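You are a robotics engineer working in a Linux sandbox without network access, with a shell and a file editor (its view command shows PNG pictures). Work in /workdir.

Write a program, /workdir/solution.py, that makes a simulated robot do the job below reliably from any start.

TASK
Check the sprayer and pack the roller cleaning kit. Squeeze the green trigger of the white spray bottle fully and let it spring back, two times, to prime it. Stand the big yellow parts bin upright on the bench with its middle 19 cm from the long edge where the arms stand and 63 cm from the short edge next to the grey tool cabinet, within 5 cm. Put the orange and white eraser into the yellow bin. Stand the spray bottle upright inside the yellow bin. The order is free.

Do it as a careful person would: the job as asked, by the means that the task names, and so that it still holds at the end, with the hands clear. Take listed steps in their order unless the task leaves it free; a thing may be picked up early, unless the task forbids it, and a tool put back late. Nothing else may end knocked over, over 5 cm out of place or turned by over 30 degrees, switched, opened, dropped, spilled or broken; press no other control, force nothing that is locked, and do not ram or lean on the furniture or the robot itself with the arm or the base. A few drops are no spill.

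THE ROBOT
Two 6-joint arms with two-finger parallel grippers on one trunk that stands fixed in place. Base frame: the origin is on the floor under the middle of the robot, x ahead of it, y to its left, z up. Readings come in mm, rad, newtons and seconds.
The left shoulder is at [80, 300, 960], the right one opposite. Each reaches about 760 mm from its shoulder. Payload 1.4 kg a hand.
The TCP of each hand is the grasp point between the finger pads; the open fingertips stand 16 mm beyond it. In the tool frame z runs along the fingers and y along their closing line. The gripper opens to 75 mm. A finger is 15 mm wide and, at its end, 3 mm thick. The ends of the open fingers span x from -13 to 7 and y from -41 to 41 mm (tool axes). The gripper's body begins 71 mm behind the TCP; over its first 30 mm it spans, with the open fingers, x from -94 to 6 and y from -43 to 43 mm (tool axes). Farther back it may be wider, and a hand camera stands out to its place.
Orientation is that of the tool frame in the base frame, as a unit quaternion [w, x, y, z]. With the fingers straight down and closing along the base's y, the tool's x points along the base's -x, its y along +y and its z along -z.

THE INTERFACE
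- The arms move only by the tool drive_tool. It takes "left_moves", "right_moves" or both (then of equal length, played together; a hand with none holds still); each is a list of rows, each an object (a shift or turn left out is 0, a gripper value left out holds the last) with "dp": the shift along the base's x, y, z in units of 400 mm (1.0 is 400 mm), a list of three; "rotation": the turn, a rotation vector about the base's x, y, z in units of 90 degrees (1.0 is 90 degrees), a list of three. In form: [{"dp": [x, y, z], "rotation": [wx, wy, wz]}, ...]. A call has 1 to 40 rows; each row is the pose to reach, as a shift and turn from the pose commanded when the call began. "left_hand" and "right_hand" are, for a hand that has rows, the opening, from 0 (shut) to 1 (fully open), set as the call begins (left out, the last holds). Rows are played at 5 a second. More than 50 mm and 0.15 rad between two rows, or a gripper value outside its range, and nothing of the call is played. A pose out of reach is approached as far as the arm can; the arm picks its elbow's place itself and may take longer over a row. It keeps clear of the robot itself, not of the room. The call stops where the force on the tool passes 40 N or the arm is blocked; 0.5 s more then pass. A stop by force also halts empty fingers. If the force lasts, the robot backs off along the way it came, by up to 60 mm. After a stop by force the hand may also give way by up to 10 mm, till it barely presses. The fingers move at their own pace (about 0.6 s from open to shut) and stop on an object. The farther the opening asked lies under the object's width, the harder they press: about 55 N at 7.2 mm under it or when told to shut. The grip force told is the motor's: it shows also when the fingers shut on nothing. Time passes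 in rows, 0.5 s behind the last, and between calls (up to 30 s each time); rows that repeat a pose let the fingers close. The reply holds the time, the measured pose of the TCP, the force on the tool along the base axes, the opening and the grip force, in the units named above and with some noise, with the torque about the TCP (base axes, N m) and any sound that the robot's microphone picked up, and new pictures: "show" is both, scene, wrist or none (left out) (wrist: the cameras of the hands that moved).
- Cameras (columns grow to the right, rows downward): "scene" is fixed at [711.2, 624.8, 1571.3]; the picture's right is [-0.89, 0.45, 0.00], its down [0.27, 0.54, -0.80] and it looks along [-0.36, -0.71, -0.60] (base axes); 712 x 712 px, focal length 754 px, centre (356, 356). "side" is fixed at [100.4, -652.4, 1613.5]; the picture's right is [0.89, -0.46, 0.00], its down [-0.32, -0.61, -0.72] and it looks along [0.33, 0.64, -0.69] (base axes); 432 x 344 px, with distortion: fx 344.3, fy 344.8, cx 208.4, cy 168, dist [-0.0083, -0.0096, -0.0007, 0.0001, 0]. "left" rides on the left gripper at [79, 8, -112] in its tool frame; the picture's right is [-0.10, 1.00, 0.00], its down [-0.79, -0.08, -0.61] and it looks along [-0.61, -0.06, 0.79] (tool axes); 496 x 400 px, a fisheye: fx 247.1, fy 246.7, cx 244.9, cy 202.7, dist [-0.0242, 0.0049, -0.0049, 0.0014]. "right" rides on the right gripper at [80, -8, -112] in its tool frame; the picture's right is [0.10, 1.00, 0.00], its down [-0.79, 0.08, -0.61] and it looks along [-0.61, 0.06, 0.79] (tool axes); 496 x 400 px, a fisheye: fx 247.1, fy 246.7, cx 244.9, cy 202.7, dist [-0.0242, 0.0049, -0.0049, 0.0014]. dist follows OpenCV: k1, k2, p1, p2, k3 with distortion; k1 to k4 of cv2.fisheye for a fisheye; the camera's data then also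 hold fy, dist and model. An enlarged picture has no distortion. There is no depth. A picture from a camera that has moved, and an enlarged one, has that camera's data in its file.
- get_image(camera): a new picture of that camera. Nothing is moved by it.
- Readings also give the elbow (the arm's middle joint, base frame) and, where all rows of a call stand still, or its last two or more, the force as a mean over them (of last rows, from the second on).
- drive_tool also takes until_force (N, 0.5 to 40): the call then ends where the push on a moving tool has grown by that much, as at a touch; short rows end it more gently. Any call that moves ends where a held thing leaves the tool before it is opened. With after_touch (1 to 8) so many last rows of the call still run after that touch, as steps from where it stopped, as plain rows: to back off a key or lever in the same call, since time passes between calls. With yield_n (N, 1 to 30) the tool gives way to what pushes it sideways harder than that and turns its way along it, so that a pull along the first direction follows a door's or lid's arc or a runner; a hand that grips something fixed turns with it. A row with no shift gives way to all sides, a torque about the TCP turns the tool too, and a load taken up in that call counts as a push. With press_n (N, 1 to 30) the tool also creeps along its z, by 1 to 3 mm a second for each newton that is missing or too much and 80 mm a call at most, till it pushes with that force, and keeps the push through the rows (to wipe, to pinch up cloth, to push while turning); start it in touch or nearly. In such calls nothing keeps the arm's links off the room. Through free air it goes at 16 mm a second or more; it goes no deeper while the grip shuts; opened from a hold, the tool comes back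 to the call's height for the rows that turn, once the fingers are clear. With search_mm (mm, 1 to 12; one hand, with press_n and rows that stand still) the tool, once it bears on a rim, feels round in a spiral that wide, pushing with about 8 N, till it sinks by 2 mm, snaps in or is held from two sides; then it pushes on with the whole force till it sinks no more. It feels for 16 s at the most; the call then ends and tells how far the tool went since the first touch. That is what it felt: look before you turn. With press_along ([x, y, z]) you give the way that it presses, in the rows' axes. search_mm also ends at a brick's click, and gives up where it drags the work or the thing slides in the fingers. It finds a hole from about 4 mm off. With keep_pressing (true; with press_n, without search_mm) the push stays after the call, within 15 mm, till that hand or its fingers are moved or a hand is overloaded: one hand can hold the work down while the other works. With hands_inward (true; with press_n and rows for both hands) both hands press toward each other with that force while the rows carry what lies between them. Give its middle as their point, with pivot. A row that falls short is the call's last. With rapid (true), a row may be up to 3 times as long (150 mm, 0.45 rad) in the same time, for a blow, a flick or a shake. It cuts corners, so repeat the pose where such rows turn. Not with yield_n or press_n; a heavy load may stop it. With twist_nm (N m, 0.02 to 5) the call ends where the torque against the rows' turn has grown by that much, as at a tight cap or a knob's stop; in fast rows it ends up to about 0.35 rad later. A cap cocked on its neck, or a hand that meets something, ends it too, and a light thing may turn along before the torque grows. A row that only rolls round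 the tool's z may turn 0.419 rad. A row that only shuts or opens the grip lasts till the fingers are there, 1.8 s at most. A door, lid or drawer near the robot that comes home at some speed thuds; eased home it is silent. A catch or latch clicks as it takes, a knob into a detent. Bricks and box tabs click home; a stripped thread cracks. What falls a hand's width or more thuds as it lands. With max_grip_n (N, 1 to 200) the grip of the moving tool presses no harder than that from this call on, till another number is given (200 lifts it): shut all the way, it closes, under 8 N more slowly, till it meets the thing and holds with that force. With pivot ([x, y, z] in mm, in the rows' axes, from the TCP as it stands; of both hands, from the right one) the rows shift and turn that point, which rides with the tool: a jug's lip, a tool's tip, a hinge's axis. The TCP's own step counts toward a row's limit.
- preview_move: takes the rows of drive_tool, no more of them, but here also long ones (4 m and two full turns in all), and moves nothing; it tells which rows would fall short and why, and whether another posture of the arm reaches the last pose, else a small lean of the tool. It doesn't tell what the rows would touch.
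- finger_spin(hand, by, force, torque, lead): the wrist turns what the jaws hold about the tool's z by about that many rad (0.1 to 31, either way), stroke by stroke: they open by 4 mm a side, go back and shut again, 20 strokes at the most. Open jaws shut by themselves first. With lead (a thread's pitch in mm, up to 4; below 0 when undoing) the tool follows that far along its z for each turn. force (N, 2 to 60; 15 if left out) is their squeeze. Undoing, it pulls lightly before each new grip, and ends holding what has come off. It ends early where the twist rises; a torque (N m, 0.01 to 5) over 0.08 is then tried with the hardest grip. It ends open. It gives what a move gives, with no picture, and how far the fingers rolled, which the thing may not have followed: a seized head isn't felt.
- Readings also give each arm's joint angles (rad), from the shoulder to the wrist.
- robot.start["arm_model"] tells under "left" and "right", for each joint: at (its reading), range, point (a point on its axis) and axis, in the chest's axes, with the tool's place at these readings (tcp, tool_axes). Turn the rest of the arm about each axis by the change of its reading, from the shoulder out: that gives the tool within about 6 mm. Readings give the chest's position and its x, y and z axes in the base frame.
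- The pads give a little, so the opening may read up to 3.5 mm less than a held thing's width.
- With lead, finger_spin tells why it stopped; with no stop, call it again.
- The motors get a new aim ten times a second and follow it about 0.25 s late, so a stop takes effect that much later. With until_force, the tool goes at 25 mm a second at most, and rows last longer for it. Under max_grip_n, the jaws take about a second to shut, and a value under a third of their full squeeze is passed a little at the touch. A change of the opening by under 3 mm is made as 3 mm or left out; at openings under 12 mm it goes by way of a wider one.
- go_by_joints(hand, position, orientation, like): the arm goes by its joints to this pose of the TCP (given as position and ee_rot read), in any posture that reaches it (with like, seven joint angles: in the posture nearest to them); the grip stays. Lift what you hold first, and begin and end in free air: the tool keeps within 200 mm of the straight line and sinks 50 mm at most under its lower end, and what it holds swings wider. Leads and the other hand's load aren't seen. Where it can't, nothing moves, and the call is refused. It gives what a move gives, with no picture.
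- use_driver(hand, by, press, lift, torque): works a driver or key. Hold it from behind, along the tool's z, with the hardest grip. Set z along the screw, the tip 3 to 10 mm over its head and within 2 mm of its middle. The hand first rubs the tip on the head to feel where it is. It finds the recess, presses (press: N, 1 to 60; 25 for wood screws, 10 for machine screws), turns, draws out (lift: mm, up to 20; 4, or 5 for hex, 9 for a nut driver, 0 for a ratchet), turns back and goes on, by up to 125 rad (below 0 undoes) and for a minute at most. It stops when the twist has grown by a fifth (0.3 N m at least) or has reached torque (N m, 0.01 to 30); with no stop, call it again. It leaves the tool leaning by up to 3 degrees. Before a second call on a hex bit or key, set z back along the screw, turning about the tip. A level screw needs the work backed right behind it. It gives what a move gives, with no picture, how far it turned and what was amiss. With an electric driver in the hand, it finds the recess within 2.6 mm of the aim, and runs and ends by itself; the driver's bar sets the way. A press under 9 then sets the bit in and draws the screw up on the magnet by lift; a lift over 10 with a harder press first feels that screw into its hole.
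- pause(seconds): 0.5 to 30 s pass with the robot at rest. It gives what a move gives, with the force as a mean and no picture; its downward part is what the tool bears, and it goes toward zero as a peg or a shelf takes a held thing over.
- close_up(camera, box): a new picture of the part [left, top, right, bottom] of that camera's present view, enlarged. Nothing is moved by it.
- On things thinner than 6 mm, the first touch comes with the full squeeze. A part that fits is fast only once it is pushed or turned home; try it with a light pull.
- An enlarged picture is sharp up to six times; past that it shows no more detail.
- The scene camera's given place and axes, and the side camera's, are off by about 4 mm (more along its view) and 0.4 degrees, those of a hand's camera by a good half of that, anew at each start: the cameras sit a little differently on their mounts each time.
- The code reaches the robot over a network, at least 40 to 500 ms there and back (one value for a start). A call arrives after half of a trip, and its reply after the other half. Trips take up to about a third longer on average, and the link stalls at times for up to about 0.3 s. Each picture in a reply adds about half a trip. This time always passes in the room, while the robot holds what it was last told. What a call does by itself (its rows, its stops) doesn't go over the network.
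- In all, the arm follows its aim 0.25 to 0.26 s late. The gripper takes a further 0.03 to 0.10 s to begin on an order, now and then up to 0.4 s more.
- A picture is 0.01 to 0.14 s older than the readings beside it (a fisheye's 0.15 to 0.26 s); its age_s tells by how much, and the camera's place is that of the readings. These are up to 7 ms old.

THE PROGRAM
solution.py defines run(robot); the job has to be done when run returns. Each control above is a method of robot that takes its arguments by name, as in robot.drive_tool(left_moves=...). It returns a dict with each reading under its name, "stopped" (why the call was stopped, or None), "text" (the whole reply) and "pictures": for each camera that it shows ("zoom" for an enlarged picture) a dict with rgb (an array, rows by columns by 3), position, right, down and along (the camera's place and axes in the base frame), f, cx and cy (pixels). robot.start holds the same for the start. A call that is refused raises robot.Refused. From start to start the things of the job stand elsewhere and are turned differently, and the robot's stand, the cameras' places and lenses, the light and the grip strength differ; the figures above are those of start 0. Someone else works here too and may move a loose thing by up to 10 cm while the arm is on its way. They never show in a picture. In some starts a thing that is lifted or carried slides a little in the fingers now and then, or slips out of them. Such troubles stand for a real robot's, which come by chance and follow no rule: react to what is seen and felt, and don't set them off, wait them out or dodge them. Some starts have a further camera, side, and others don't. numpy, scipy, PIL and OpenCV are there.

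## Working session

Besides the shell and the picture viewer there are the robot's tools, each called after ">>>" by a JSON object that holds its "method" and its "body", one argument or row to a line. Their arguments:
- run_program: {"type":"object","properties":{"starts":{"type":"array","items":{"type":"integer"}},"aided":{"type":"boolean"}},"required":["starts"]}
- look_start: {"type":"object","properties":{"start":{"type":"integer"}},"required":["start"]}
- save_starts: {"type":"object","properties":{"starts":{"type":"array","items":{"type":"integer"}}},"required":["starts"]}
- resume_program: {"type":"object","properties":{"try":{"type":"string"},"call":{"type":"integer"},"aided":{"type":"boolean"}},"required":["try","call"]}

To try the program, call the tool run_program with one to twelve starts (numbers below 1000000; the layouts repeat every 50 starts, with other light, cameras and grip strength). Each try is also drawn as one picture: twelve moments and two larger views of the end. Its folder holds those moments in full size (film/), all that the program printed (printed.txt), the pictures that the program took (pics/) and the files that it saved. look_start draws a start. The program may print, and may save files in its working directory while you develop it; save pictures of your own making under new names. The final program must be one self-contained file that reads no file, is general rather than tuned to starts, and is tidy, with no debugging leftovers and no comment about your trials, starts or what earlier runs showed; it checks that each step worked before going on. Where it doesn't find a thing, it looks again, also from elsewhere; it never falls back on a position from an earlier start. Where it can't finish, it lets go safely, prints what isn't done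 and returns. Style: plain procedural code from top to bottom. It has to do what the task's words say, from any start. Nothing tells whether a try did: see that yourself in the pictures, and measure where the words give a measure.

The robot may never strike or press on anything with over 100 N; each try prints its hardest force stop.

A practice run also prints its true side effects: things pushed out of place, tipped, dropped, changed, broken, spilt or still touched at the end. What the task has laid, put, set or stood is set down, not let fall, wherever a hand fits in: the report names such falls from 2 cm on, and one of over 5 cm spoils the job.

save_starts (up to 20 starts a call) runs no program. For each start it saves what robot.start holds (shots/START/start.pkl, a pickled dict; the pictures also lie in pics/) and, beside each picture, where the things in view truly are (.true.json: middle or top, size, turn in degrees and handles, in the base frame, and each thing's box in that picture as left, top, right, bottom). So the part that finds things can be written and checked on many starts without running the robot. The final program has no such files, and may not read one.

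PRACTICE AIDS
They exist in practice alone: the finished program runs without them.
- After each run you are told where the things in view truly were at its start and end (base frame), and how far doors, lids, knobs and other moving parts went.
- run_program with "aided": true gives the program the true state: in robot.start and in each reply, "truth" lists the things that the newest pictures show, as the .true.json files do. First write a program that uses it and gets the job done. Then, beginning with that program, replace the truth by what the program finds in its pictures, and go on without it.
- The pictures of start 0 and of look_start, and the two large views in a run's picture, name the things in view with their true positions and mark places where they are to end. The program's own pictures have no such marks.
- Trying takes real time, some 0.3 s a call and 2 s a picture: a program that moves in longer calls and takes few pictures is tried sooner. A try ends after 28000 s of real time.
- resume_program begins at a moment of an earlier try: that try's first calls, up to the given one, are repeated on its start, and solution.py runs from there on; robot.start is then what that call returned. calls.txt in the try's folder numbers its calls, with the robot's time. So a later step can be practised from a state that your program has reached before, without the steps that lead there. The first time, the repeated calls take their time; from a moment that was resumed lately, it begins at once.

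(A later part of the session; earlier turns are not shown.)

>>> {"method": "run_program", "body": {
  "starts": [59,60,61,62,63,64,65,66,67,68,69,109],
  "aided": true
}}

```text
start 59: the program ran to its end; ended at 281 s after 154 calls; force stops 0; side effects: none; picture: runs/013_start59/film.png
truly, at the start (base frame, mm): cleaner spray trigger middle [564.0, 144.0, 1085.0], turned to -0.0 degrees (shut 0.0, open 20.0); parts bin middle [530.0, -320.0, 922.0], turned -90.0 degrees; workbench front strip top [510.0, 100.0, 860.0], turned -90.0 degrees; eraser middle [418.0, -7.0, 866.0], turned -63.0 degrees; cleaner spray middle [547.0, 111.0, 995.0], turned -117.0 degrees; light test card middle [685.0, 430.0, 860.0], its own corners [[658.0, 473.0, 860.0], [664.0, 383.0, 860.0], [712.0, 387.0, 860.0], [706.0, 477.0, 860.0]], 100% lying open; medium test card middle [685.0, 540.0, 860.0], its own corners [[666.0, 587.0, 860.0], [656.0, 498.0, 860.0], [704.0, 493.0, 860.0], [714.0, 582.0, 860.0]], 100% lying open; small hex key middle [691.0, -281.0, 861.0], turned -75.0 degrees; blue disc right wing middle [695.0, -251.0, 861.0], turned to -0.0 degrees (shut 0.0, open 50.0); blue scoring disc middle [701.0, -218.0, 861.0], turned -50.0 degrees; blue disc right tip middle [719.0, -260.0, 861.0], turned to -0.0 degrees (shut 0.0, open 50.0); yellow disc left tip middle [680.0, -484.0, 861.0], turned to -0.0 degrees (shut 0.0, open 50.0); yellow disc left wing middle [676.0, -509.0, 861.0], turned to -0.0 degrees (shut 0.0, open 50.0); yellow disc right tip middle [705.0, -475.0, 861.0], turned to -0.0 degrees (shut 0.0, open 50.0); blue disc left wing middle [735.0, -219.0, 861.0], turned to -0.0 degrees (shut 0.0, open 50.0); blue disc left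 tip middle [739.0, -244.0, 861.0], turned to -0.0 degrees (shut 0.0, open 50.0)
truly, at the end (base frame, mm): cleaner spray trigger middle [631.0, -185.0, 1089.0], turned to -0.0 degrees (shut 0.0, open 20.0); parts bin middle [566.0, -123.0, 922.0], turned -130.0 degrees; workbench front strip top [510.0, 100.0, 860.0], turned -90.0 degrees; eraser middle [518.0, -83.0, 870.0], turned -40.0 degrees; cleaner spray middle [601.0, -164.0, 999.0], turned 145.0 degrees
truly, parts that move: cleaner spray trigger turns from 0 (shut) to 20 (open) degrees: -0 at the start, -0 to 20 on the way, -0 at the end; blue disc right wing turns from 0 (shut) to 50 (open) degrees: -0 at the start, -0 to -0 on the way, -0 at the end; blue disc right tip turns from 0 (shut) to 50 (open) degrees: -0 at the start, -0 to -0 on the way, -0 at the end; yellow disc left tip turns from 0 (shut) to 50 (open) degrees: -0 at the start, -0 to -0 on the way, -0 at the end; yellow disc left wing turns from 0 (shut) to 50 (open) degrees: -0 at the start, -0 to -0 on the way, -0 at the end; yellow disc right tip turns from 0 (shut) to 50 (open) degrees: -0 at the start, -0 to -0 on the way, -0 at the end; blue disc left wing turns from 0 (shut) to 50 (open) degrees: -0 at the start, -0 to -0 on the way, -0 at the end; blue disc left tip turns from 0 (shut) to 50 (open) degrees: -0 at the start, -0 to -0 on the way, -0 at the end
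Trouble: the bin is not where it was seen.
Done: the sprayer is primed and stands, with the eraser, in the bin at its place.

start 60: the program ran to its end; ended at 253 s after 161 calls; force stops 0; side effects: none; picture: runs/013_start60/film.png
truly, at the start (base frame, mm): cleaner spray trigger middle [497.0, 284.0, 1085.0], turned to -0.0 degrees (shut 0.0, open 20.0); parts bin middle [589.0, -173.0, 922.0], turned 1.0 degrees; workbench front strip top [510.0, 150.0, 860.0], turned -90.0 degrees; eraser middle [528.0, 146.0, 866.0], turned 177.0 degrees; cleaner spray middle [523.0, 309.0, 995.0], turned 43.0 degrees; small hex key middle [691.0, -231.0, 861.0], turned -75.0 degrees; yellow disc left tip middle [680.0, -434.0, 861.0], turned to -0.0 degrees (shut 0.0, open 50.0); blue disc right wing middle [695.0, -201.0, 861.0], turned to -0.0 degrees (shut 0.0, open 50.0); yellow disc left wing middle [676.0, -459.0, 861.0], turned to -0.0 degrees (shut 0.0, open 50.0); yellow disc right tip middle [705.0, -425.0, 861.0], turned to -0.0 degrees (shut 0.0, open 50.0); blue scoring disc middle [701.0, -168.0, 861.0], turned -50.0 degrees; blue disc right tip middle [719.0, -210.0, 861.0], turned to -0.0 degrees (shut 0.0, open 50.0); tommy bar middle [745.0, -320.0, 863.0], turned 8.0 degrees; yellow scoring disc middle [707.0, -470.0, 861.0], turned 110.0 degrees; yellow disc right wing middle [724.0, -441.0, 861.0], turned to -0.0 degrees (shut 0.0, open 50.0); blue disc left tip middle [739.0, -194.0, 861.0], turned to -0.0 degrees (shut 0.0, open 50.0)
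truly, at the end (base frame, mm): cleaner spray trigger middle [597.0, -72.0, 1089.0], turned to -0.0 degrees (shut 0.0, open 20.0); parts bin middle [580.0, -72.0, 922.0], turned -124.0 degrees; workbench front strip top [510.0, 150.0, 860.0], turned -90.0 degrees; eraser middle [527.0, -39.0, 870.0], turned 147.0 degrees; cleaner spray middle [627.0, -93.0, 999.0], turned -34.0 degrees
truly, parts that move: cleaner spray trigger turns from 0 (shut) to 20 (open) degrees: -0 at the start, -0 to 20 on the way, -0 at the end; yellow disc left tip turns from 0 (shut) to 50 (open) degrees: -0 at the start, -0 to -0 on the way, -0 at the end; blue disc right wing turns from 0 (shut) to 50 (open) degrees: -0 at the start, -0 to -0 on the way, -0 at the end; yellow disc left wing turns from 0 (shut) to 50 (open) degrees: -0 at the start, -0 to -0 on the way, -0 at the end; yellow disc right tip turns from 0 (shut) to 50 (open) degrees: -0 at the start, -0 to -0 on the way, -0 at the end; blue disc right tip turns from 0 (shut) to 50 (open) degrees: -0 at the start, -0 to -0 on the way, -0 at the end; yellow disc right wing turns from 0 (shut) to 50 (open) degrees: -0 at the start, -0 to -0 on the way, -0 at the end; blue disc left tip turns from 0 (shut) to 50 (open) degrees: -0 at the start, -0 to -0 on the way, -0 at the end
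Done: the sprayer is primed and stands, with the eraser, in the bin at its place.

start 61: the program ran to its end; ended at 322 s after 166 calls; force stops 0; side effects: none; picture: runs/013_start61/film.png
truly, at the start (base frame, mm): cleaner spray trigger middle [585.0, 149.0, 1085.0], turned to -0.0 degrees (shut 0.0, open 20.0); parts bin middle [517.0, -347.0, 922.0], turned -1.0 degrees; workbench front strip top [510.0, 150.0, 860.0], turned -90.0 degrees; eraser middle [418.0, 209.0, 866.0], turned -78.0 degrees; cleaner spray middle [622.0, 154.0, 995.0], turned 8.0 degrees; light test card middle [685.0, 480.0, 860.0], its own corners [[658.0, 523.0, 860.0], [664.0, 433.0, 860.0], [712.0, 437.0, 860.0], [706.0, 527.0, 860.0]], 100% lying open; small hex key middle [691.0, -231.0, 861.0], turned -75.0 degrees; blue disc right wing middle [695.0, -201.0, 861.0], turned to -0.0 degrees (shut 0.0, open 50.0); yellow disc left wing middle [676.0, -459.0, 861.0], turned to -0.0 degrees (shut 0.0, open 50.0); medium test card middle [685.0, 590.0, 860.0], its own corners [[666.0, 637.0, 860.0], [656.0, 548.0, 860.0], [704.0, 543.0, 860.0], [714.0, 632.0, 860.0]], 100% lying open; blue scoring disc middle [701.0, -168.0, 861.0], turned -50.0 degrees; yellow disc right tip middle [705.0, -425.0, 861.0], turned to -0.0 degrees (shut 0.0, open 50.0); blue disc right tip middle [719.0, -210.0, 861.0], turned to -0.0 degrees (shut 0.0, open 50.0); yellow scoring disc middle [707.0, -470.0, 861.0], turned 110.0 degrees; tommy bar middle [745.0, -320.0, 863.0], turned 8.0 degrees; yellow disc right wing middle [724.0, -441.0, 861.0], turned to -0.0 degrees (shut 0.0, open 50.0)
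truly, at the end (base frame, mm): cleaner spray trigger middle [591.0, -79.0, 1089.0], turned to -0.0 degrees (shut 0.0, open 20.0); parts bin middle [579.0, -72.0, 922.0], turned -125.0 degrees; workbench front strip top [510.0, 150.0, 860.0], turned -90.0 degrees; eraser middle [528.0, -37.0, 870.0], turned -35.0 degrees; cleaner spray middle [621.0, -100.0, 999.0], turned -36.0 degrees
truly, parts that move: cleaner spray trigger turns from 0 (shut) to 20 (open) degrees: -0 at the start, -0 to 20 on the way, -0 at the end; blue disc right wing turns from 0 (shut) to 50 (open) degrees: -0 at the start, -0 to -0 on the way, -0 at the end; yellow disc left wing turns from 0 (shut) to 50 (open) degrees: -0 at the start, -0 to -0 on the way, -0 at the end; yellow disc right tip turns from 0 (shut) to 50 (open) degrees: -0 at the start, -0 to -0 on the way, -0 at the end; blue disc right tip turns from 0 (shut) to 50 (open) degrees: -0 at the start, -0 to -0 on the way, -0 at the end; yellow disc right wing turns from 0 (shut) to 50 (open) degrees: -0 at the start, -0 to -0 on the way, -0 at the end; blue disc left tip turns from 0 (shut) to 50 (open) degrees: -0 at the start, -0 to -0 on the way, -0 at the end; blue disc left wing turns from 0 (shut) to 50 (open) degrees: -0 at the start, -0 to -0 on the way, -0 at the end
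Done: the sprayer is primed and stands, with the eraser, in the bin at its place.

start 62: the program ran to its end; ended at 267 s after 146 calls; force stops 0; side effects: none; picture: runs/013_start62/film.png
truly, at the start (base frame, mm): cleaner spray trigger middle [480.0, 230.0, 1085.0], turned to -0.0 degrees (shut 0.0, open 20.0); parts bin middle [535.0, -384.0, 922.0], turned -90.0 degrees; workbench front strip top [510.0, 150.0, 860.0], turned -90.0 degrees; eraser middle [402.0, 151.0, 866.0], turned -60.0 degrees; cleaner spray middle [501.0, 200.0, 995.0], turned -56.0 degrees; small hex key middle [691.0, -231.0, 861.0], turned -75.0 degrees; yellow disc left tip middle [680.0, -434.0, 861.0], turned to -0.0 degrees (shut 0.0, open 50.0); blue disc right wing middle [695.0, -201.0, 861.0], turned to -0.0 degrees (shut 0.0, open 50.0); yellow disc left wing middle [676.0, -459.0, 861.0], turned to -0.0 degrees (shut 0.0, open 50.0); blue scoring disc middle [701.0, -168.0, 861.0], turned -50.0 degrees; yellow disc right tip middle [705.0, -425.0, 861.0], turned to -0.0 degrees (shut 0.0, open 50.0); light test card middle [685.0, 480.0, 860.0], its own corners [[658.0, 523.0, 860.0], [664.0, 433.0, 860.0], [712.0, 437.0, 860.0], [706.0, 527.0, 860.0]], 100% lying open; blue disc right tip middle [719.0, -210.0, 861.0], turned to -0.0 degrees (shut 0.0, open 50.0); yellow scoring disc middle [707.0, -470.0, 861.0], turned 110.0 degrees; tommy bar middle [745.0, -320.0, 863.0], turned 8.0 degrees; yellow disc right wing middle [724.0, -441.0, 861.0], turned to -0.0 degrees (shut 0.0, open 50.0)
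truly, at the end (base frame, mm): cleaner spray trigger middle [550.0, -88.0, 1089.0], turned to -0.0 degrees (shut 0.0, open 20.0); parts bin middle [564.0, -66.0, 922.0], turned -128.0 degrees; workbench front strip top [510.0, 150.0, 860.0], turned -90.0 degrees; eraser middle [517.0, -27.0, 870.0], turned -38.0 degrees; cleaner spray middle [579.0, -111.0, 999.0], turned -38.0 degrees
truly, parts that move: cleaner spray trigger turns from 0 (shut) to 20 (open) degrees: -0 at the start, -0 to 20 on the way, -0 at the end; yellow disc left tip turns from 0 (shut) to 50 (open) degrees: -0 at the start, -0 to -0 on the way, -0 at the end; blue disc right wing turns from 0 (shut) to 50 (open) degrees: -0 at the start, -0 to -0 on the way, -0 at the end; yellow disc left wing turns from 0 (shut) to 50 (open) degrees: -0 at the start, -0 to -0 on the way, -0 at the end; yellow disc right tip turns from 0 (shut) to 50 (open) degrees: -0 at the start, -0 to -0 on the way, -0 at the end; blue disc right tip turns from 0 (shut) to 50 (open) degrees: -0 at the start, -0 to -0 on the way, -0 at the end; yellow disc right wing turns from 0 (shut) to 50 (open) degrees: -0 at the start, -0 to -0 on the way, -0 at the end; blue disc left tip turns from 0 (shut) to 50 (open) degrees: -0 at the start, -0 to -0 on the way, -0 at the end
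Done: the sprayer is primed and stands, with the eraser, in the bin at its place.

start 63: the program ran to its end; ended at 257 s after 160 calls; force stops 0; side effects: none; picture: runs/013_start63/film.png
truly, at the start (base frame, mm): cleaner spray trigger middle [608.0, 323.0, 1085.0], turned to -0.0 degrees (shut 0.0, open 20.0); parts bin middle [466.0, -251.0, 922.0], turned 90.0 degrees; workbench front strip top [510.0, 100.0, 860.0], turned -90.0 degrees; eraser middle [444.0, 248.0, 866.0], turned -136.0 degrees; cleaner spray middle [571.0, 320.0, 995.0], turned -175.0 degrees; yellow disc left tip middle [680.0, -484.0, 861.0], turned to -0.0 degrees (shut 0.0, open 50.0); yellow disc left wing middle [676.0, -509.0, 861.0], turned to -0.0 degrees (shut 0.0, open 50.0); small hex key middle [691.0, -281.0, 861.0], turned -75.0 degrees; yellow disc right tip middle [705.0, -475.0, 861.0], turned to -0.0 degrees (shut 0.0, open 50.0); yellow scoring disc middle [707.0, -520.0, 861.0], turned 110.0 degrees; blue disc right wing middle [695.0, -251.0, 861.0], turned to -0.0 degrees (shut 0.0, open 50.0); yellow disc right wing middle [724.0, -491.0, 861.0], turned to -0.0 degrees (shut 0.0, open 50.0); tommy bar middle [745.0, -370.0, 863.0], turned 8.0 degrees; blue disc right tip middle [719.0, -260.0, 861.0], turned to -0.0 degrees (shut 0.0, open 50.0); blue scoring disc middle [701.0, -218.0, 861.0], turned -50.0 degrees; blue disc left tip middle [739.0, -244.0, 861.0], turned to -0.0 degrees (shut 0.0, open 50.0)
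truly, at the end (base frame, mm): cleaner spray trigger middle [623.0, -158.0, 1089.0], turned to -0.0 degrees (shut 0.0, open 20.0); parts bin middle [542.0, -119.0, 922.0], turned -132.0 degrees; workbench front strip top [510.0, 100.0, 860.0], turned -90.0 degrees; eraser middle [499.0, -79.0, 870.0], turned 137.0 degrees; cleaner spray middle [597.0, -132.0, 999.0], turned 134.0 degrees
truly, parts that move: cleaner spray trigger turns from 0 (shut) to 20 (open) degrees: -0 at the start, -0 to 20 on the way, -0 at the end; yellow disc left tip turns from 0 (shut) to 50 (open) degrees: -0 at the start, -0 to -0 on the way, -0 at the end; yellow disc left wing turns from 0 (shut) to 50 (open) degrees: -0 at the start, -0 to -0 on the way, -0 at the end; yellow disc right tip turns from 0 (shut) to 50 (open) degrees: -0 at the start, -0 to -0 on the way, -0 at the end; blue disc right wing turns from 0 (shut) to 50 (open) degrees: -0 at the start, -0 to -0 on the way, -0 at the end; yellow disc right wing turns from 0 (shut) to 50 (open) degrees: -0 at the start, -0 to -0 on the way, -0 at the end; blue disc right tip turns from 0 (shut) to 50 (open) degrees: -0 at the start, -0 to -0 on the way, -0 at the end; blue disc left tip turns from 0 (shut) to 50 (open) degrees: -0 at the start, -0 to -0 on the way, -0 at the end
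Done: the sprayer is primed and stands, with the eraser, in the bin at its place.

start 64: the program ran to its end; ended at 281 s after 153 calls; force stops 0; side effects: none; picture: runs/013_start64/film.png
truly, at the start (base frame, mm): cleaner spray trigger middle [593.0, 95.0, 1085.0], turned to -0.0 degrees (shut 0.0, open 20.0); parts bin middle [530.0, -270.0, 922.0], turned -90.0 degrees; workbench front strip top [510.0, 150.0, 860.0], turned -90.0 degrees; eraser middle [404.0, 253.0, 866.0], turned -56.0 degrees; cleaner spray middle [624.0, 115.0, 995.0], turned 32.0 degrees; small hex key middle [691.0, -231.0, 861.0], turned -75.0 degrees; blue disc right wing middle [695.0, -201.0, 861.0], turned to -0.0 degrees (shut 0.0, open 50.0); blue scoring disc middle [701.0, -168.0, 861.0], turned -50.0 degrees; light test card middle [685.0, 480.0, 860.0], its own corners [[658.0, 523.0, 860.0], [664.0, 433.0, 860.0], [712.0, 437.0, 860.0], [706.0, 527.0, 860.0]], 100% lying open; blue disc right tip middle [719.0, -210.0, 861.0], turned to -0.0 degrees (shut 0.0, open 50.0); tommy bar middle [745.0, -320.0, 863.0], turned 8.0 degrees; blue disc left tip middle [739.0, -194.0, 861.0], turned to -0.0 degrees (shut 0.0, open 50.0)
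truly, at the end (base frame, mm): cleaner spray trigger middle [567.0, -107.0, 1089.0], turned to -0.0 degrees (shut 0.0, open 20.0); parts bin middle [574.0, -77.0, 922.0], turned -127.0 degrees; workbench front strip top [510.0, 150.0, 860.0], turned -90.0 degrees; eraser middle [521.0, -38.0, 870.0], turned -37.0 degrees; cleaner spray middle [597.0, -128.0, 999.0], turned -34.0 degrees
truly, parts that move: cleaner spray trigger turns from 0 (shut) to 20 (open) degrees: -0 at the start, -0 to 20 on the way, -0 at the end; blue disc right wing turns from 0 (shut) to 50 (open) degrees: -0 at the start, -0 to -0 on the way, -0 at the end; blue disc right tip turns from 0 (shut) to 50 (open) degrees: -0 at the start, -0 to -0 on the way, -0 at the end; blue disc left tip turns from 0 (shut) to 50 (open) degrees: -0 at the start, -0 to -0 on the way, -0 at the end; yellow disc left tip turns from 0 (shut) to 50 (open) degrees: -0 at the start, -0 to -0 on the way, -0 at the end; yellow disc right tip turns from 0 (shut) to 50 (open) degrees: -0 at the start, -0 to -0 on the way, -0 at the end; plain shaft turns from 0 (shut) to 360 (open) degrees: -0 at the start, -0 to -0 on the way, -0 at the end; grooved roller turns from 0 (shut) to 360 (open) degrees: -0 at the start, -0 to -0 on the way, -0 at the end
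Done: the sprayer is primed and stands, with the eraser, in the bin at its place.

start 65: the program ran to its end; ended at 219 s after 137 calls; force stops 0; side effects: none; picture: runs/013_start65/film.png
truly, at the start (base frame, mm): cleaner spray trigger middle [464.0, 260.0, 1085.0], turned to -0.0 degrees (shut 0.0, open 20.0); parts bin middle [480.0, -270.0, 922.0], turned -90.0 degrees; workbench front strip top [460.0, 150.0, 860.0], turned -90.0 degrees; eraser middle [382.0, 110.0, 866.0], turned 128.0 degrees; cleaner spray middle [459.0, 223.0, 995.0], turned -98.0 degrees; yellow disc left wing middle [626.0, -459.0, 861.0], turned to -0.0 degrees (shut 0.0, open 50.0); yellow disc left tip middle [630.0, -434.0, 861.0], turned to -0.0 degrees (shut 0.0, open 50.0); yellow disc right tip middle [655.0, -425.0, 861.0], turned to -0.0 degrees (shut 0.0, open 50.0); yellow scoring disc middle [657.0, -470.0, 861.0], turned 110.0 degrees; yellow disc right wing middle [674.0, -441.0, 861.0], turned to -0.0 degrees (shut 0.0, open 50.0); small hex key middle [641.0, -231.0, 861.0], turned -75.0 degrees; tommy bar middle [695.0, -320.0, 863.0], turned 8.0 degrees; blue disc right wing middle [645.0, -201.0, 861.0], turned to -0.0 degrees (shut 0.0, open 50.0); blue disc right tip middle [669.0, -210.0, 861.0], turned to -0.0 degrees (shut 0.0, open 50.0); blue scoring disc middle [651.0, -168.0, 861.0], turned -50.0 degrees; light test card middle [635.0, 480.0, 860.0], its own corners [[608.0, 523.0, 860.0], [614.0, 433.0, 860.0], [662.0, 437.0, 860.0], [656.0, 527.0, 860.0]], 100% lying open
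truly, at the end (base frame, mm): cleaner spray trigger middle [527.0, -76.0, 1089.0], turned to -0.0 degrees (shut 0.0, open 20.0); parts bin middle [522.0, -67.0, 922.0], turned -130.0 degrees; workbench front strip top [460.0, 150.0, 860.0], turned -90.0 degrees; eraser middle [476.0, -32.0, 870.0], turned 140.0 degrees; cleaner spray middle [555.0, -100.0, 999.0], turned -42.0 degrees; small hex key middle [641.0, -231.0, 861.0], turned -75.0 degrees; blue disc right wing middle [645.0, -201.0, 861.0], turned to -0.0 degrees (shut 0.0, open 50.0); blue scoring disc middle [651.0, -168.0, 861.0], turned -50.0 degrees
truly, parts that move: cleaner spray trigger turns from 0 (shut) to 20 (open) degrees: -0 at the start, -0 to 20 on the way, -0 at the end; yellow disc left wing turns from 0 (shut) to 50 (open) degrees: -0 at the start, -0 to -0 on the way, -0 at the end; yellow disc left tip turns from 0 (shut) to 50 (open) degrees: -0 at the start, -0 to -0 on the way, -0 at the end; yellow disc right tip turns from 0 (shut) to 50 (open) degrees: -0 at the start, -0 to -0 on the way, -0 at the end; yellow disc right wing turns from 0 (shut) to 50 (open) degrees: -0 at the start, -0 to -0 on the way, -0 at the end; blue disc right wing turns from 0 (shut) to 50 (open) degrees: -0 at the start, -0 to -0 on the way, -0 at the end; blue disc right tip turns from 0 (shut) to 50 (open) degrees: -0 at the start, -0 to -0 on the way, -0 at the end; blue disc left tip turns from 0 (shut) to 50 (open) degrees: -0 at the start, -0 to -0 on the way, -0 at the end
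Done: the sprayer is primed and stands, with the eraser, in the bin at its place.

start 66: the program ran to its end; ended at 228 s after 143 calls; force stops 0; side effects: none; picture: runs/013_start66/film.png
truly, at the start (base frame, mm): cleaner spray trigger middle [553.0, 157.0, 1085.0], turned to -0.0 degrees (shut 0.0, open 20.0); parts bin middle [439.0, -310.0, 922.0], turned -89.0 degrees; workbench front strip top [460.0, 150.0, 860.0], turned -90.0 degrees; eraser middle [403.0, 211.0, 866.0], turned 31.0 degrees; cleaner spray middle [580.0, 132.0, 995.0], turned -43.0 degrees; light test card middle [635.0, 480.0, 860.0], its own corners [[608.0, 523.0, 860.0], [614.0, 433.0, 860.0], [662.0, 437.0, 860.0], [656.0, 527.0, 860.0]], 100% lying open; yellow disc left wing middle [626.0, -459.0, 861.0], turned to -0.0 degrees (shut 0.0, open 50.0); yellow disc left tip middle [630.0, -434.0, 861.0], turned to -0.0 degrees (shut 0.0, open 50.0)
truly, at the end (base frame, mm): cleaner spray trigger middle [516.0, -103.0, 1089.0], turned to -0.0 degrees (shut 0.0, open 20.0); parts bin middle [528.0, -66.0, 922.0], turned -113.0 degrees; workbench front strip top [460.0, 150.0, 860.0], turned -90.0 degrees; eraser middle [471.0, -42.0, 870.0], turned -23.0 degrees; cleaner spray middle [550.0, -116.0, 999.0], turned -21.0 degrees; small hex key middle [641.0, -231.0, 861.0], turned -75.0 degrees; blue disc right wing middle [645.0, -201.0, 861.0], turned to -0.0 degrees (shut 0.0, open 50.0); blue scoring disc middle [651.0, -168.0, 861.0], turned -50.0 degrees
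truly, parts that move: cleaner spray trigger turns from 0 (shut) to 20 (open) degrees: -0 at the start, -0 to 20 on the way, -0 at the end; yellow disc left wing turns from 0 (shut) to 50 (open) degrees: -0 at the start, -0 to -0 on the way, -0 at the end; yellow disc left tip turns from 0 (shut) to 50 (open) degrees: -0 at the start, -0 to -0 on the way, -0 at the end; blue disc right wing turns from 0 (shut) to 50 (open) degrees: -0 at the start, -0 to -0 on the way, -0 at the end; yellow disc right tip turns from 0 (shut) to 50 (open) degrees: -0 at the start, -0 to -0 on the way, -0 at the end; blue disc right tip turns from 0 (shut) to 50 (open) degrees: -0 at the start, -0 to -0 on the way, -0 at the end; yellow disc right wing turns from 0 (shut) to 50 (open) degrees: -0 at the start, -0 to -0 on the way, -0 at the end; plain shaft turns from 0 (shut) to 360 (open) degrees: -0 at the start, -0 to -0 on the way, -0 at the end
Done: the sprayer is primed and stands, with the eraser, in the bin at its place.

start 67: the program ran to its end; ended at 250 s after 152 calls; force stops 0; side effects: none; picture: runs/013_start67/film.png
truly, at the start (base frame, mm): cleaner spray trigger middle [524.0, 309.0, 1085.0], turned to -0.0 degrees (shut 0.0, open 20.0); parts bin middle [533.0, -318.0, 922.0], turned 179.0 degrees; workbench front strip top [510.0, 200.0, 860.0], turned -90.0 degrees; eraser middle [526.0, 201.0, 866.0], turned -3.0 degrees; cleaner spray middle [494.0, 288.0, 995.0], turned -146.0 degrees; yellow disc left tip middle [680.0, -384.0, 861.0], turned to -0.0 degrees (shut 0.0, open 50.0); yellow disc left wing middle [676.0, -409.0, 861.0], turned to -0.0 degrees (shut 0.0, open 50.0); small hex key middle [691.0, -181.0, 861.0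], turned -75.0 degrees; yellow disc right tip middle [705.0, -375.0, 861.0], turned to -0.0 degrees (shut 0.0, open 50.0); blue disc right wing middle [695.0, -151.0, 861.0], turned to -0.0 degrees (shut 0.0, open 50.0); yellow scoring disc middle [707.0, -420.0, 861.0], turned 110.0 degrees; yellow disc right wing middle [724.0, -391.0, 861.0], turned to -0.0 degrees (shut 0.0, open 50.0); blue scoring disc middle [701.0, -118.0, 861.0], turned -50.0 degrees; blue disc right tip middle [719.0, -160.0, 861.0], turned to -0.0 degrees (shut 0.0, open 50.0); tommy bar middle [745.0, -270.0, 863.0], turned 8.0 degrees; light test card middle [685.0, 530.0, 860.0], its own corners [[658.0, 573.0, 860.0], [664.0, 483.0, 860.0], [712.0, 487.0, 860.0], [706.0, 577.0, 860.0]], 100% lying open
truly, at the end (base frame, mm): cleaner spray trigger middle [662.0, -65.0, 1089.0], turned to -0.0 degrees (shut 0.0, open 20.0); parts bin middle [574.0, -21.0, 922.0], turned -119.0 degrees; workbench front strip top [510.0, 200.0, 860.0], turned -90.0 degrees; eraser middle [519.0, 12.0, 870.0], turned -29.0 degrees; cleaner spray middle [630.0, -46.0, 999.0], turned 150.0 degrees
truly, parts that move: cleaner spray trigger turns from 0 (shut) to 20 (open) degrees: -0 at the start, -0 to 20 on the way, -0 at the end; yellow disc left tip turns from 0 (shut) to 50 (open) degrees: -0 at the start, -0 to -0 on the way, -0 at the end; yellow disc left wing turns from 0 (shut) to 50 (open) degrees: -0 at the start, -0 to -0 on the way, -0 at the end; yellow disc right tip turns from 0 (shut) to 50 (open) degrees: -0 at the start, -0 to -0 on the way, -0 at the end; blue disc right wing turns from 0 (shut) to 50 (open) degrees: -0 at the start, -0 to -0 on the way, -0 at the end; yellow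 disc right wing turns from 0 (shut) to 50 (open) degrees: -0 at the start, -0 to -0 on the way, -0 at the end; blue disc right tip turns from 0 (shut) to 50 (open) degrees: -0 at the start, -0 to -0 on the way, -0 at the end; plain shaft turns from 0 (shut) to 360 (open) degrees: -0 at the start, -0 to -0 on the way, -0 at the end
Trouble: the eraser is not where it was seen.
Done: the sprayer is primed and stands, with the eraser, in the bin at its place.

start 68: the program ran to its end; ended at 296 s after 196 calls; force stops 0; side effects: none; picture: runs/013_start68/film.png
truly, at the start (base frame, mm): cleaner spray trigger middle [619.0, 274.0, 1085.0], turned to -0.0 degrees (shut 0.0, open 20.0); parts bin middle [574.0, -292.0, 922.0], turned -3.0 degrees; workbench front strip top [510.0, 200.0, 860.0], turned -90.0 degrees; eraser middle [404.0, 122.0, 866.0], turned -4.0 degrees; cleaner spray middle [595.0, 301.0, 995.0], turned 132.0 degrees; yellow disc left tip middle [680.0, -384.0, 861.0], turned to -0.0 degrees (shut 0.0, open 50.0); yellow disc left wing middle [676.0, -409.0, 861.0], turned to -0.0 degrees (shut 0.0, open 50.0); small hex key middle [691.0, -181.0, 861.0], turned -75.0 degrees; yellow disc right tip middle [705.0, -375.0, 861.0], turned to -0.0 degrees (shut 0.0, open 50.0); blue disc right wing middle [695.0, -151.0, 861.0], turned to -0.0 degrees (shut 0.0, open 50.0); yellow scoring disc middle [707.0, -420.0, 861.0], turned 110.0 degrees; yellow disc right wing middle [724.0, -391.0, 861.0], turned to -0.0 degrees (shut 0.0, open 50.0); tommy bar middle [745.0, -270.0, 863.0], turned 8.0 degrees; blue disc right tip middle [719.0, -160.0, 861.0], turned to -0.0 degrees (shut 0.0, open 50.0); blue scoring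 disc middle [701.0, -118.0, 861.0], turned -50.0 degrees; light test card middle [685.0, 530.0, 860.0], its own corners [[658.0, 573.0, 860.0], [664.0, 483.0, 860.0], [712.0, 487.0, 860.0], [706.0, 577.0, 860.0]], 100% lying open
truly, at the end (base frame, mm): cleaner spray trigger middle [642.0, -60.0, 1089.0], turned to -0.0 degrees (shut 0.0, open 20.0); parts bin middle [569.0, -17.0, 922.0], turned -120.0 degrees; workbench front strip top [510.0, 200.0, 860.0], turned -90.0 degrees; eraser middle [516.0, 15.0, 870.0], turned -30.0 degrees; cleaner spray middle [610.0, -42.0, 999.0], turned 150.0 degrees
truly, parts that move: cleaner spray trigger turns from 0 (shut) to 20 (open) degrees: -0 at the start, -0 to 20 on the way, -0 at the end; yellow disc left tip turns from 0 (shut) to 50 (open) degrees: -0 at the start, -0 to -0 on the way, -0 at the end; yellow disc left wing turns from 0 (shut) to 50 (open) degrees: -0 at the start, -0 to -0 on the way, -0 at the end; yellow disc right tip turns from 0 (shut) to 50 (open) degrees: -0 at the start, -0 to -0 on the way, -0 at the end; blue disc right wing turns from 0 (shut) to 50 (open) degrees: -0 at the start, -0 to -0 on the way, -0 at the end; yellow disc right wing turns from 0 (shut) to 50 (open) degrees: -0 at the start, -0 to -0 on the way, -0 at the end; blue disc right tip turns from 0 (shut) to 50 (open) degrees: -0 at the start, -0 to -0 on the way, -0 at the end; blue disc left tip turns from 0 (shut) to 50 (open) degrees: -0 at the start, -0 to -0 on the way, -0 at the end
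Trouble: the left arm was stopped in row 7 (left hand): the held thing left the tool; the commanded pose is now the measured one.
Done: the sprayer is primed and stands, with the eraser, in the bin at its place.

start 69: the program ran to its end; ended at 285 s after 165 calls; force stops 0; side effects: none; picture: runs/013_start69/film.png
truly, at the start (base frame, mm): cleaner spray trigger middle [535.0, 331.0, 1085.0], turned to -0.0 degrees (shut 0.0, open 20.0); parts bin middle [530.0, -243.0, 922.0], turned 0.0 degrees; workbench front strip top [460.0, 200.0, 860.0], turned -90.0 degrees; eraser middle [382.0, 279.0, 866.0], turned 138.0 degrees; cleaner spray middle [500.0, 319.0, 995.0], turned -161.0 degrees; yellow disc left tip middle [630.0, -384.0, 861.0], turned to -0.0 degrees (shut 0.0, open 50.0); yellow disc left wing middle [626.0, -409.0, 861.0], turned to -0.0 degrees (shut 0.0, open 50.0); small hex key middle [641.0, -181.0, 861.0], turned -75.0 degrees; yellow disc right tip middle [655.0, -375.0, 861.0], turned to -0.0 degrees (shut 0.0, open 50.0); blue disc right wing middle [645.0, -151.0, 861.0], turned to -0.0 degrees (shut 0.0, open 50.0); yellow scoring disc middle [657.0, -420.0, 861.0], turned 110.0 degrees; yellow disc right wing middle [674.0, -391.0, 861.0], turned to -0.0 degrees (shut 0.0, open 50.0); blue disc right tip middle [669.0, -160.0, 861.0], turned to -0.0 degrees (shut 0.0, open 50.0); blue scoring disc middle [651.0, -118.0, 861.0], turned -50.0 degrees; tommy bar middle [695.0, -270.0, 863.0], turned 8.0 degrees; light test card middle [635.0, 530.0, 860.0], its own corners [[608.0, 573.0, 860.0], [614.0, 483.0, 860.0], [662.0, 487.0, 860.0], [656.0, 577.0, 860.0]], 100% lying open
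truly, at the end (base frame, mm): cleaner spray trigger middle [619.0, -22.0, 1089.0], turned to -0.0 degrees (shut 0.0, open 20.0); parts bin middle [529.0, -20.0, 922.0], turned -110.0 degrees; workbench front strip top [460.0, 200.0, 860.0], turned -90.0 degrees; eraser middle [475.0, -2.0, 870.0], turned 161.0 degrees; cleaner spray middle [584.0, -11.0, 999.0], turned 164.0 degrees; small hex key middle [641.0, -181.0, 861.0], turned -75.0 degrees; blue disc right wing middle [645.0, -151.0, 861.0], turned to -0.0 degrees (shut 0.0, open 50.0); blue scoring disc middle [651.0, -118.0, 861.0], turned -50.0 degrees
truly, parts that move: cleaner spray trigger turns from 0 (shut) to 20 (open) degrees: -0 at the start, -0 to 20 on the way, -0 at the end; yellow disc left tip turns from 0 (shut) to 50 (open) degrees: -0 at the start, -0 to -0 on the way, -0 at the end; yellow disc left wing turns from 0 (shut) to 50 (open) degrees: -0 at the start, -0 to -0 on the way, -0 at the end; yellow disc right tip turns from 0 (shut) to 50 (open) degrees: -0 at the start, -0 to -0 on the way, -0 at the end; blue disc right wing turns from 0 (shut) to 50 (open) degrees: -0 at the start, -0 to -0 on the way, -0 at the end; yellow disc right wing turns from 0 (shut) to 50 (open) degrees: -0 at the start, -0 to -0 on the way, -0 at the end; blue disc right tip turns from 0 (shut) to 50 (open) degrees: -0 at the start, -0 to -0 on the way, -0 at the end; blue disc left tip turns from 0 (shut) to 50 (open) degrees: -0 at the start, -0 to -0 on the way, -0 at the end
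Done: the sprayer is primed and stands, with the eraser, in the bin at its place.

start 109: the program ran to its end; ended at 232 s after 141 calls; force stops 0; side effects: none; picture: runs/013_start109/film.png
truly, at the start (base frame, mm): cleaner spray trigger middle [564.0, 144.0, 1085.0], turned to -0.0 degrees (shut 0.0, open 20.0); parts bin middle [530.0, -320.0, 922.0], turned -90.0 degrees; workbench front strip top [510.0, 100.0, 860.0], turned -90.0 degrees; eraser middle [418.0, -7.0, 866.0], turned -63.0 degrees; cleaner spray middle [547.0, 111.0, 995.0], turned -117.0 degrees; light test card middle [685.0, 430.0, 860.0], its own corners [[658.0, 473.0, 860.0], [664.0, 383.0, 860.0], [712.0, 387.0, 860.0], [706.0, 477.0, 860.0]], 100% lying open; medium test card middle [685.0, 540.0, 860.0], its own corners [[666.0, 587.0, 860.0], [656.0, 498.0, 860.0], [704.0, 493.0, 860.0], [714.0, 582.0, 860.0]], 100% lying open; small hex key middle [691.0, -281.0, 861.0], turned -75.0 degrees; blue disc right wing middle [695.0, -251.0, 861.0], turned to -0.0 degrees (shut 0.0, open 50.0); blue scoring disc middle [701.0, -218.0, 861.0], turned -50.0 degrees; blue disc right tip middle [719.0, -260.0, 861.0], turned to -0.0 degrees (shut 0.0, open 50.0); yellow disc left tip middle [680.0, -484.0, 861.0], turned to -0.0 degrees (shut 0.0, open 50.0); yellow disc left wing middle [676.0, -509.0, 861.0], turned to -0.0 degrees (shut 0.0, open 50.0); yellow disc right tip middle [705.0, -475.0, 861.0], turned to -0.0 degrees (shut 0.0, open 50.0); blue disc left wing middle [735.0, -219.0, 861.0], turned to -0.0 degrees (shut 0.0, open 50.0); blue disc left tip middle [739.0, -244.0, 861.0], turned to -0.0 degrees (shut 0.0, open 50.0)
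truly, at the end (base frame, mm): cleaner spray trigger middle [625.0, -175.0, 1089.0], turned to -0.0 degrees (shut 0.0, open 20.0); parts bin middle [567.0, -113.0, 922.0], turned -129.0 degrees; workbench front strip top [510.0, 100.0, 860.0], turned -90.0 degrees; eraser middle [521.0, -73.0, 870.0], turned -39.0 degrees; cleaner spray middle [596.0, -153.0, 999.0], turned 142.0 degrees
truly, parts that move: cleaner spray trigger turns from 0 (shut) to 20 (open) degrees: -0 at the start, -0 to 20 on the way, -0 at the end; blue disc right wing turns from 0 (shut) to 50 (open) degrees: -0 at the start, -0 to -0 on the way, -0 at the end; blue disc right tip turns from 0 (shut) to 50 (open) degrees: -0 at the start, -0 to -0 on the way, -0 at the end; yellow disc left tip turns from 0 (shut) to 50 (open) degrees: -0 at the start, -0 to -0 on the way, -0 at the end; yellow disc left wing turns from 0 (shut) to 50 (open) degrees: -0 at the start, -0 to -0 on the way, -0 at the end; yellow disc right tip turns from 0 (shut) to 50 (open) degrees: -0 at the start, -0 to -0 on the way, -0 at the end; blue disc left wing turns from 0 (shut) to 50 (open) degrees: -0 at the start, -0 to -0 on the way, -0 at the end; blue disc left tip turns from 0 (shut) to 50 (open) degrees: -0 at the start, -0 to -0 on the way, -0 at the end
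Done: the sprayer is primed and stands, with the eraser, in the bin at its place.
```

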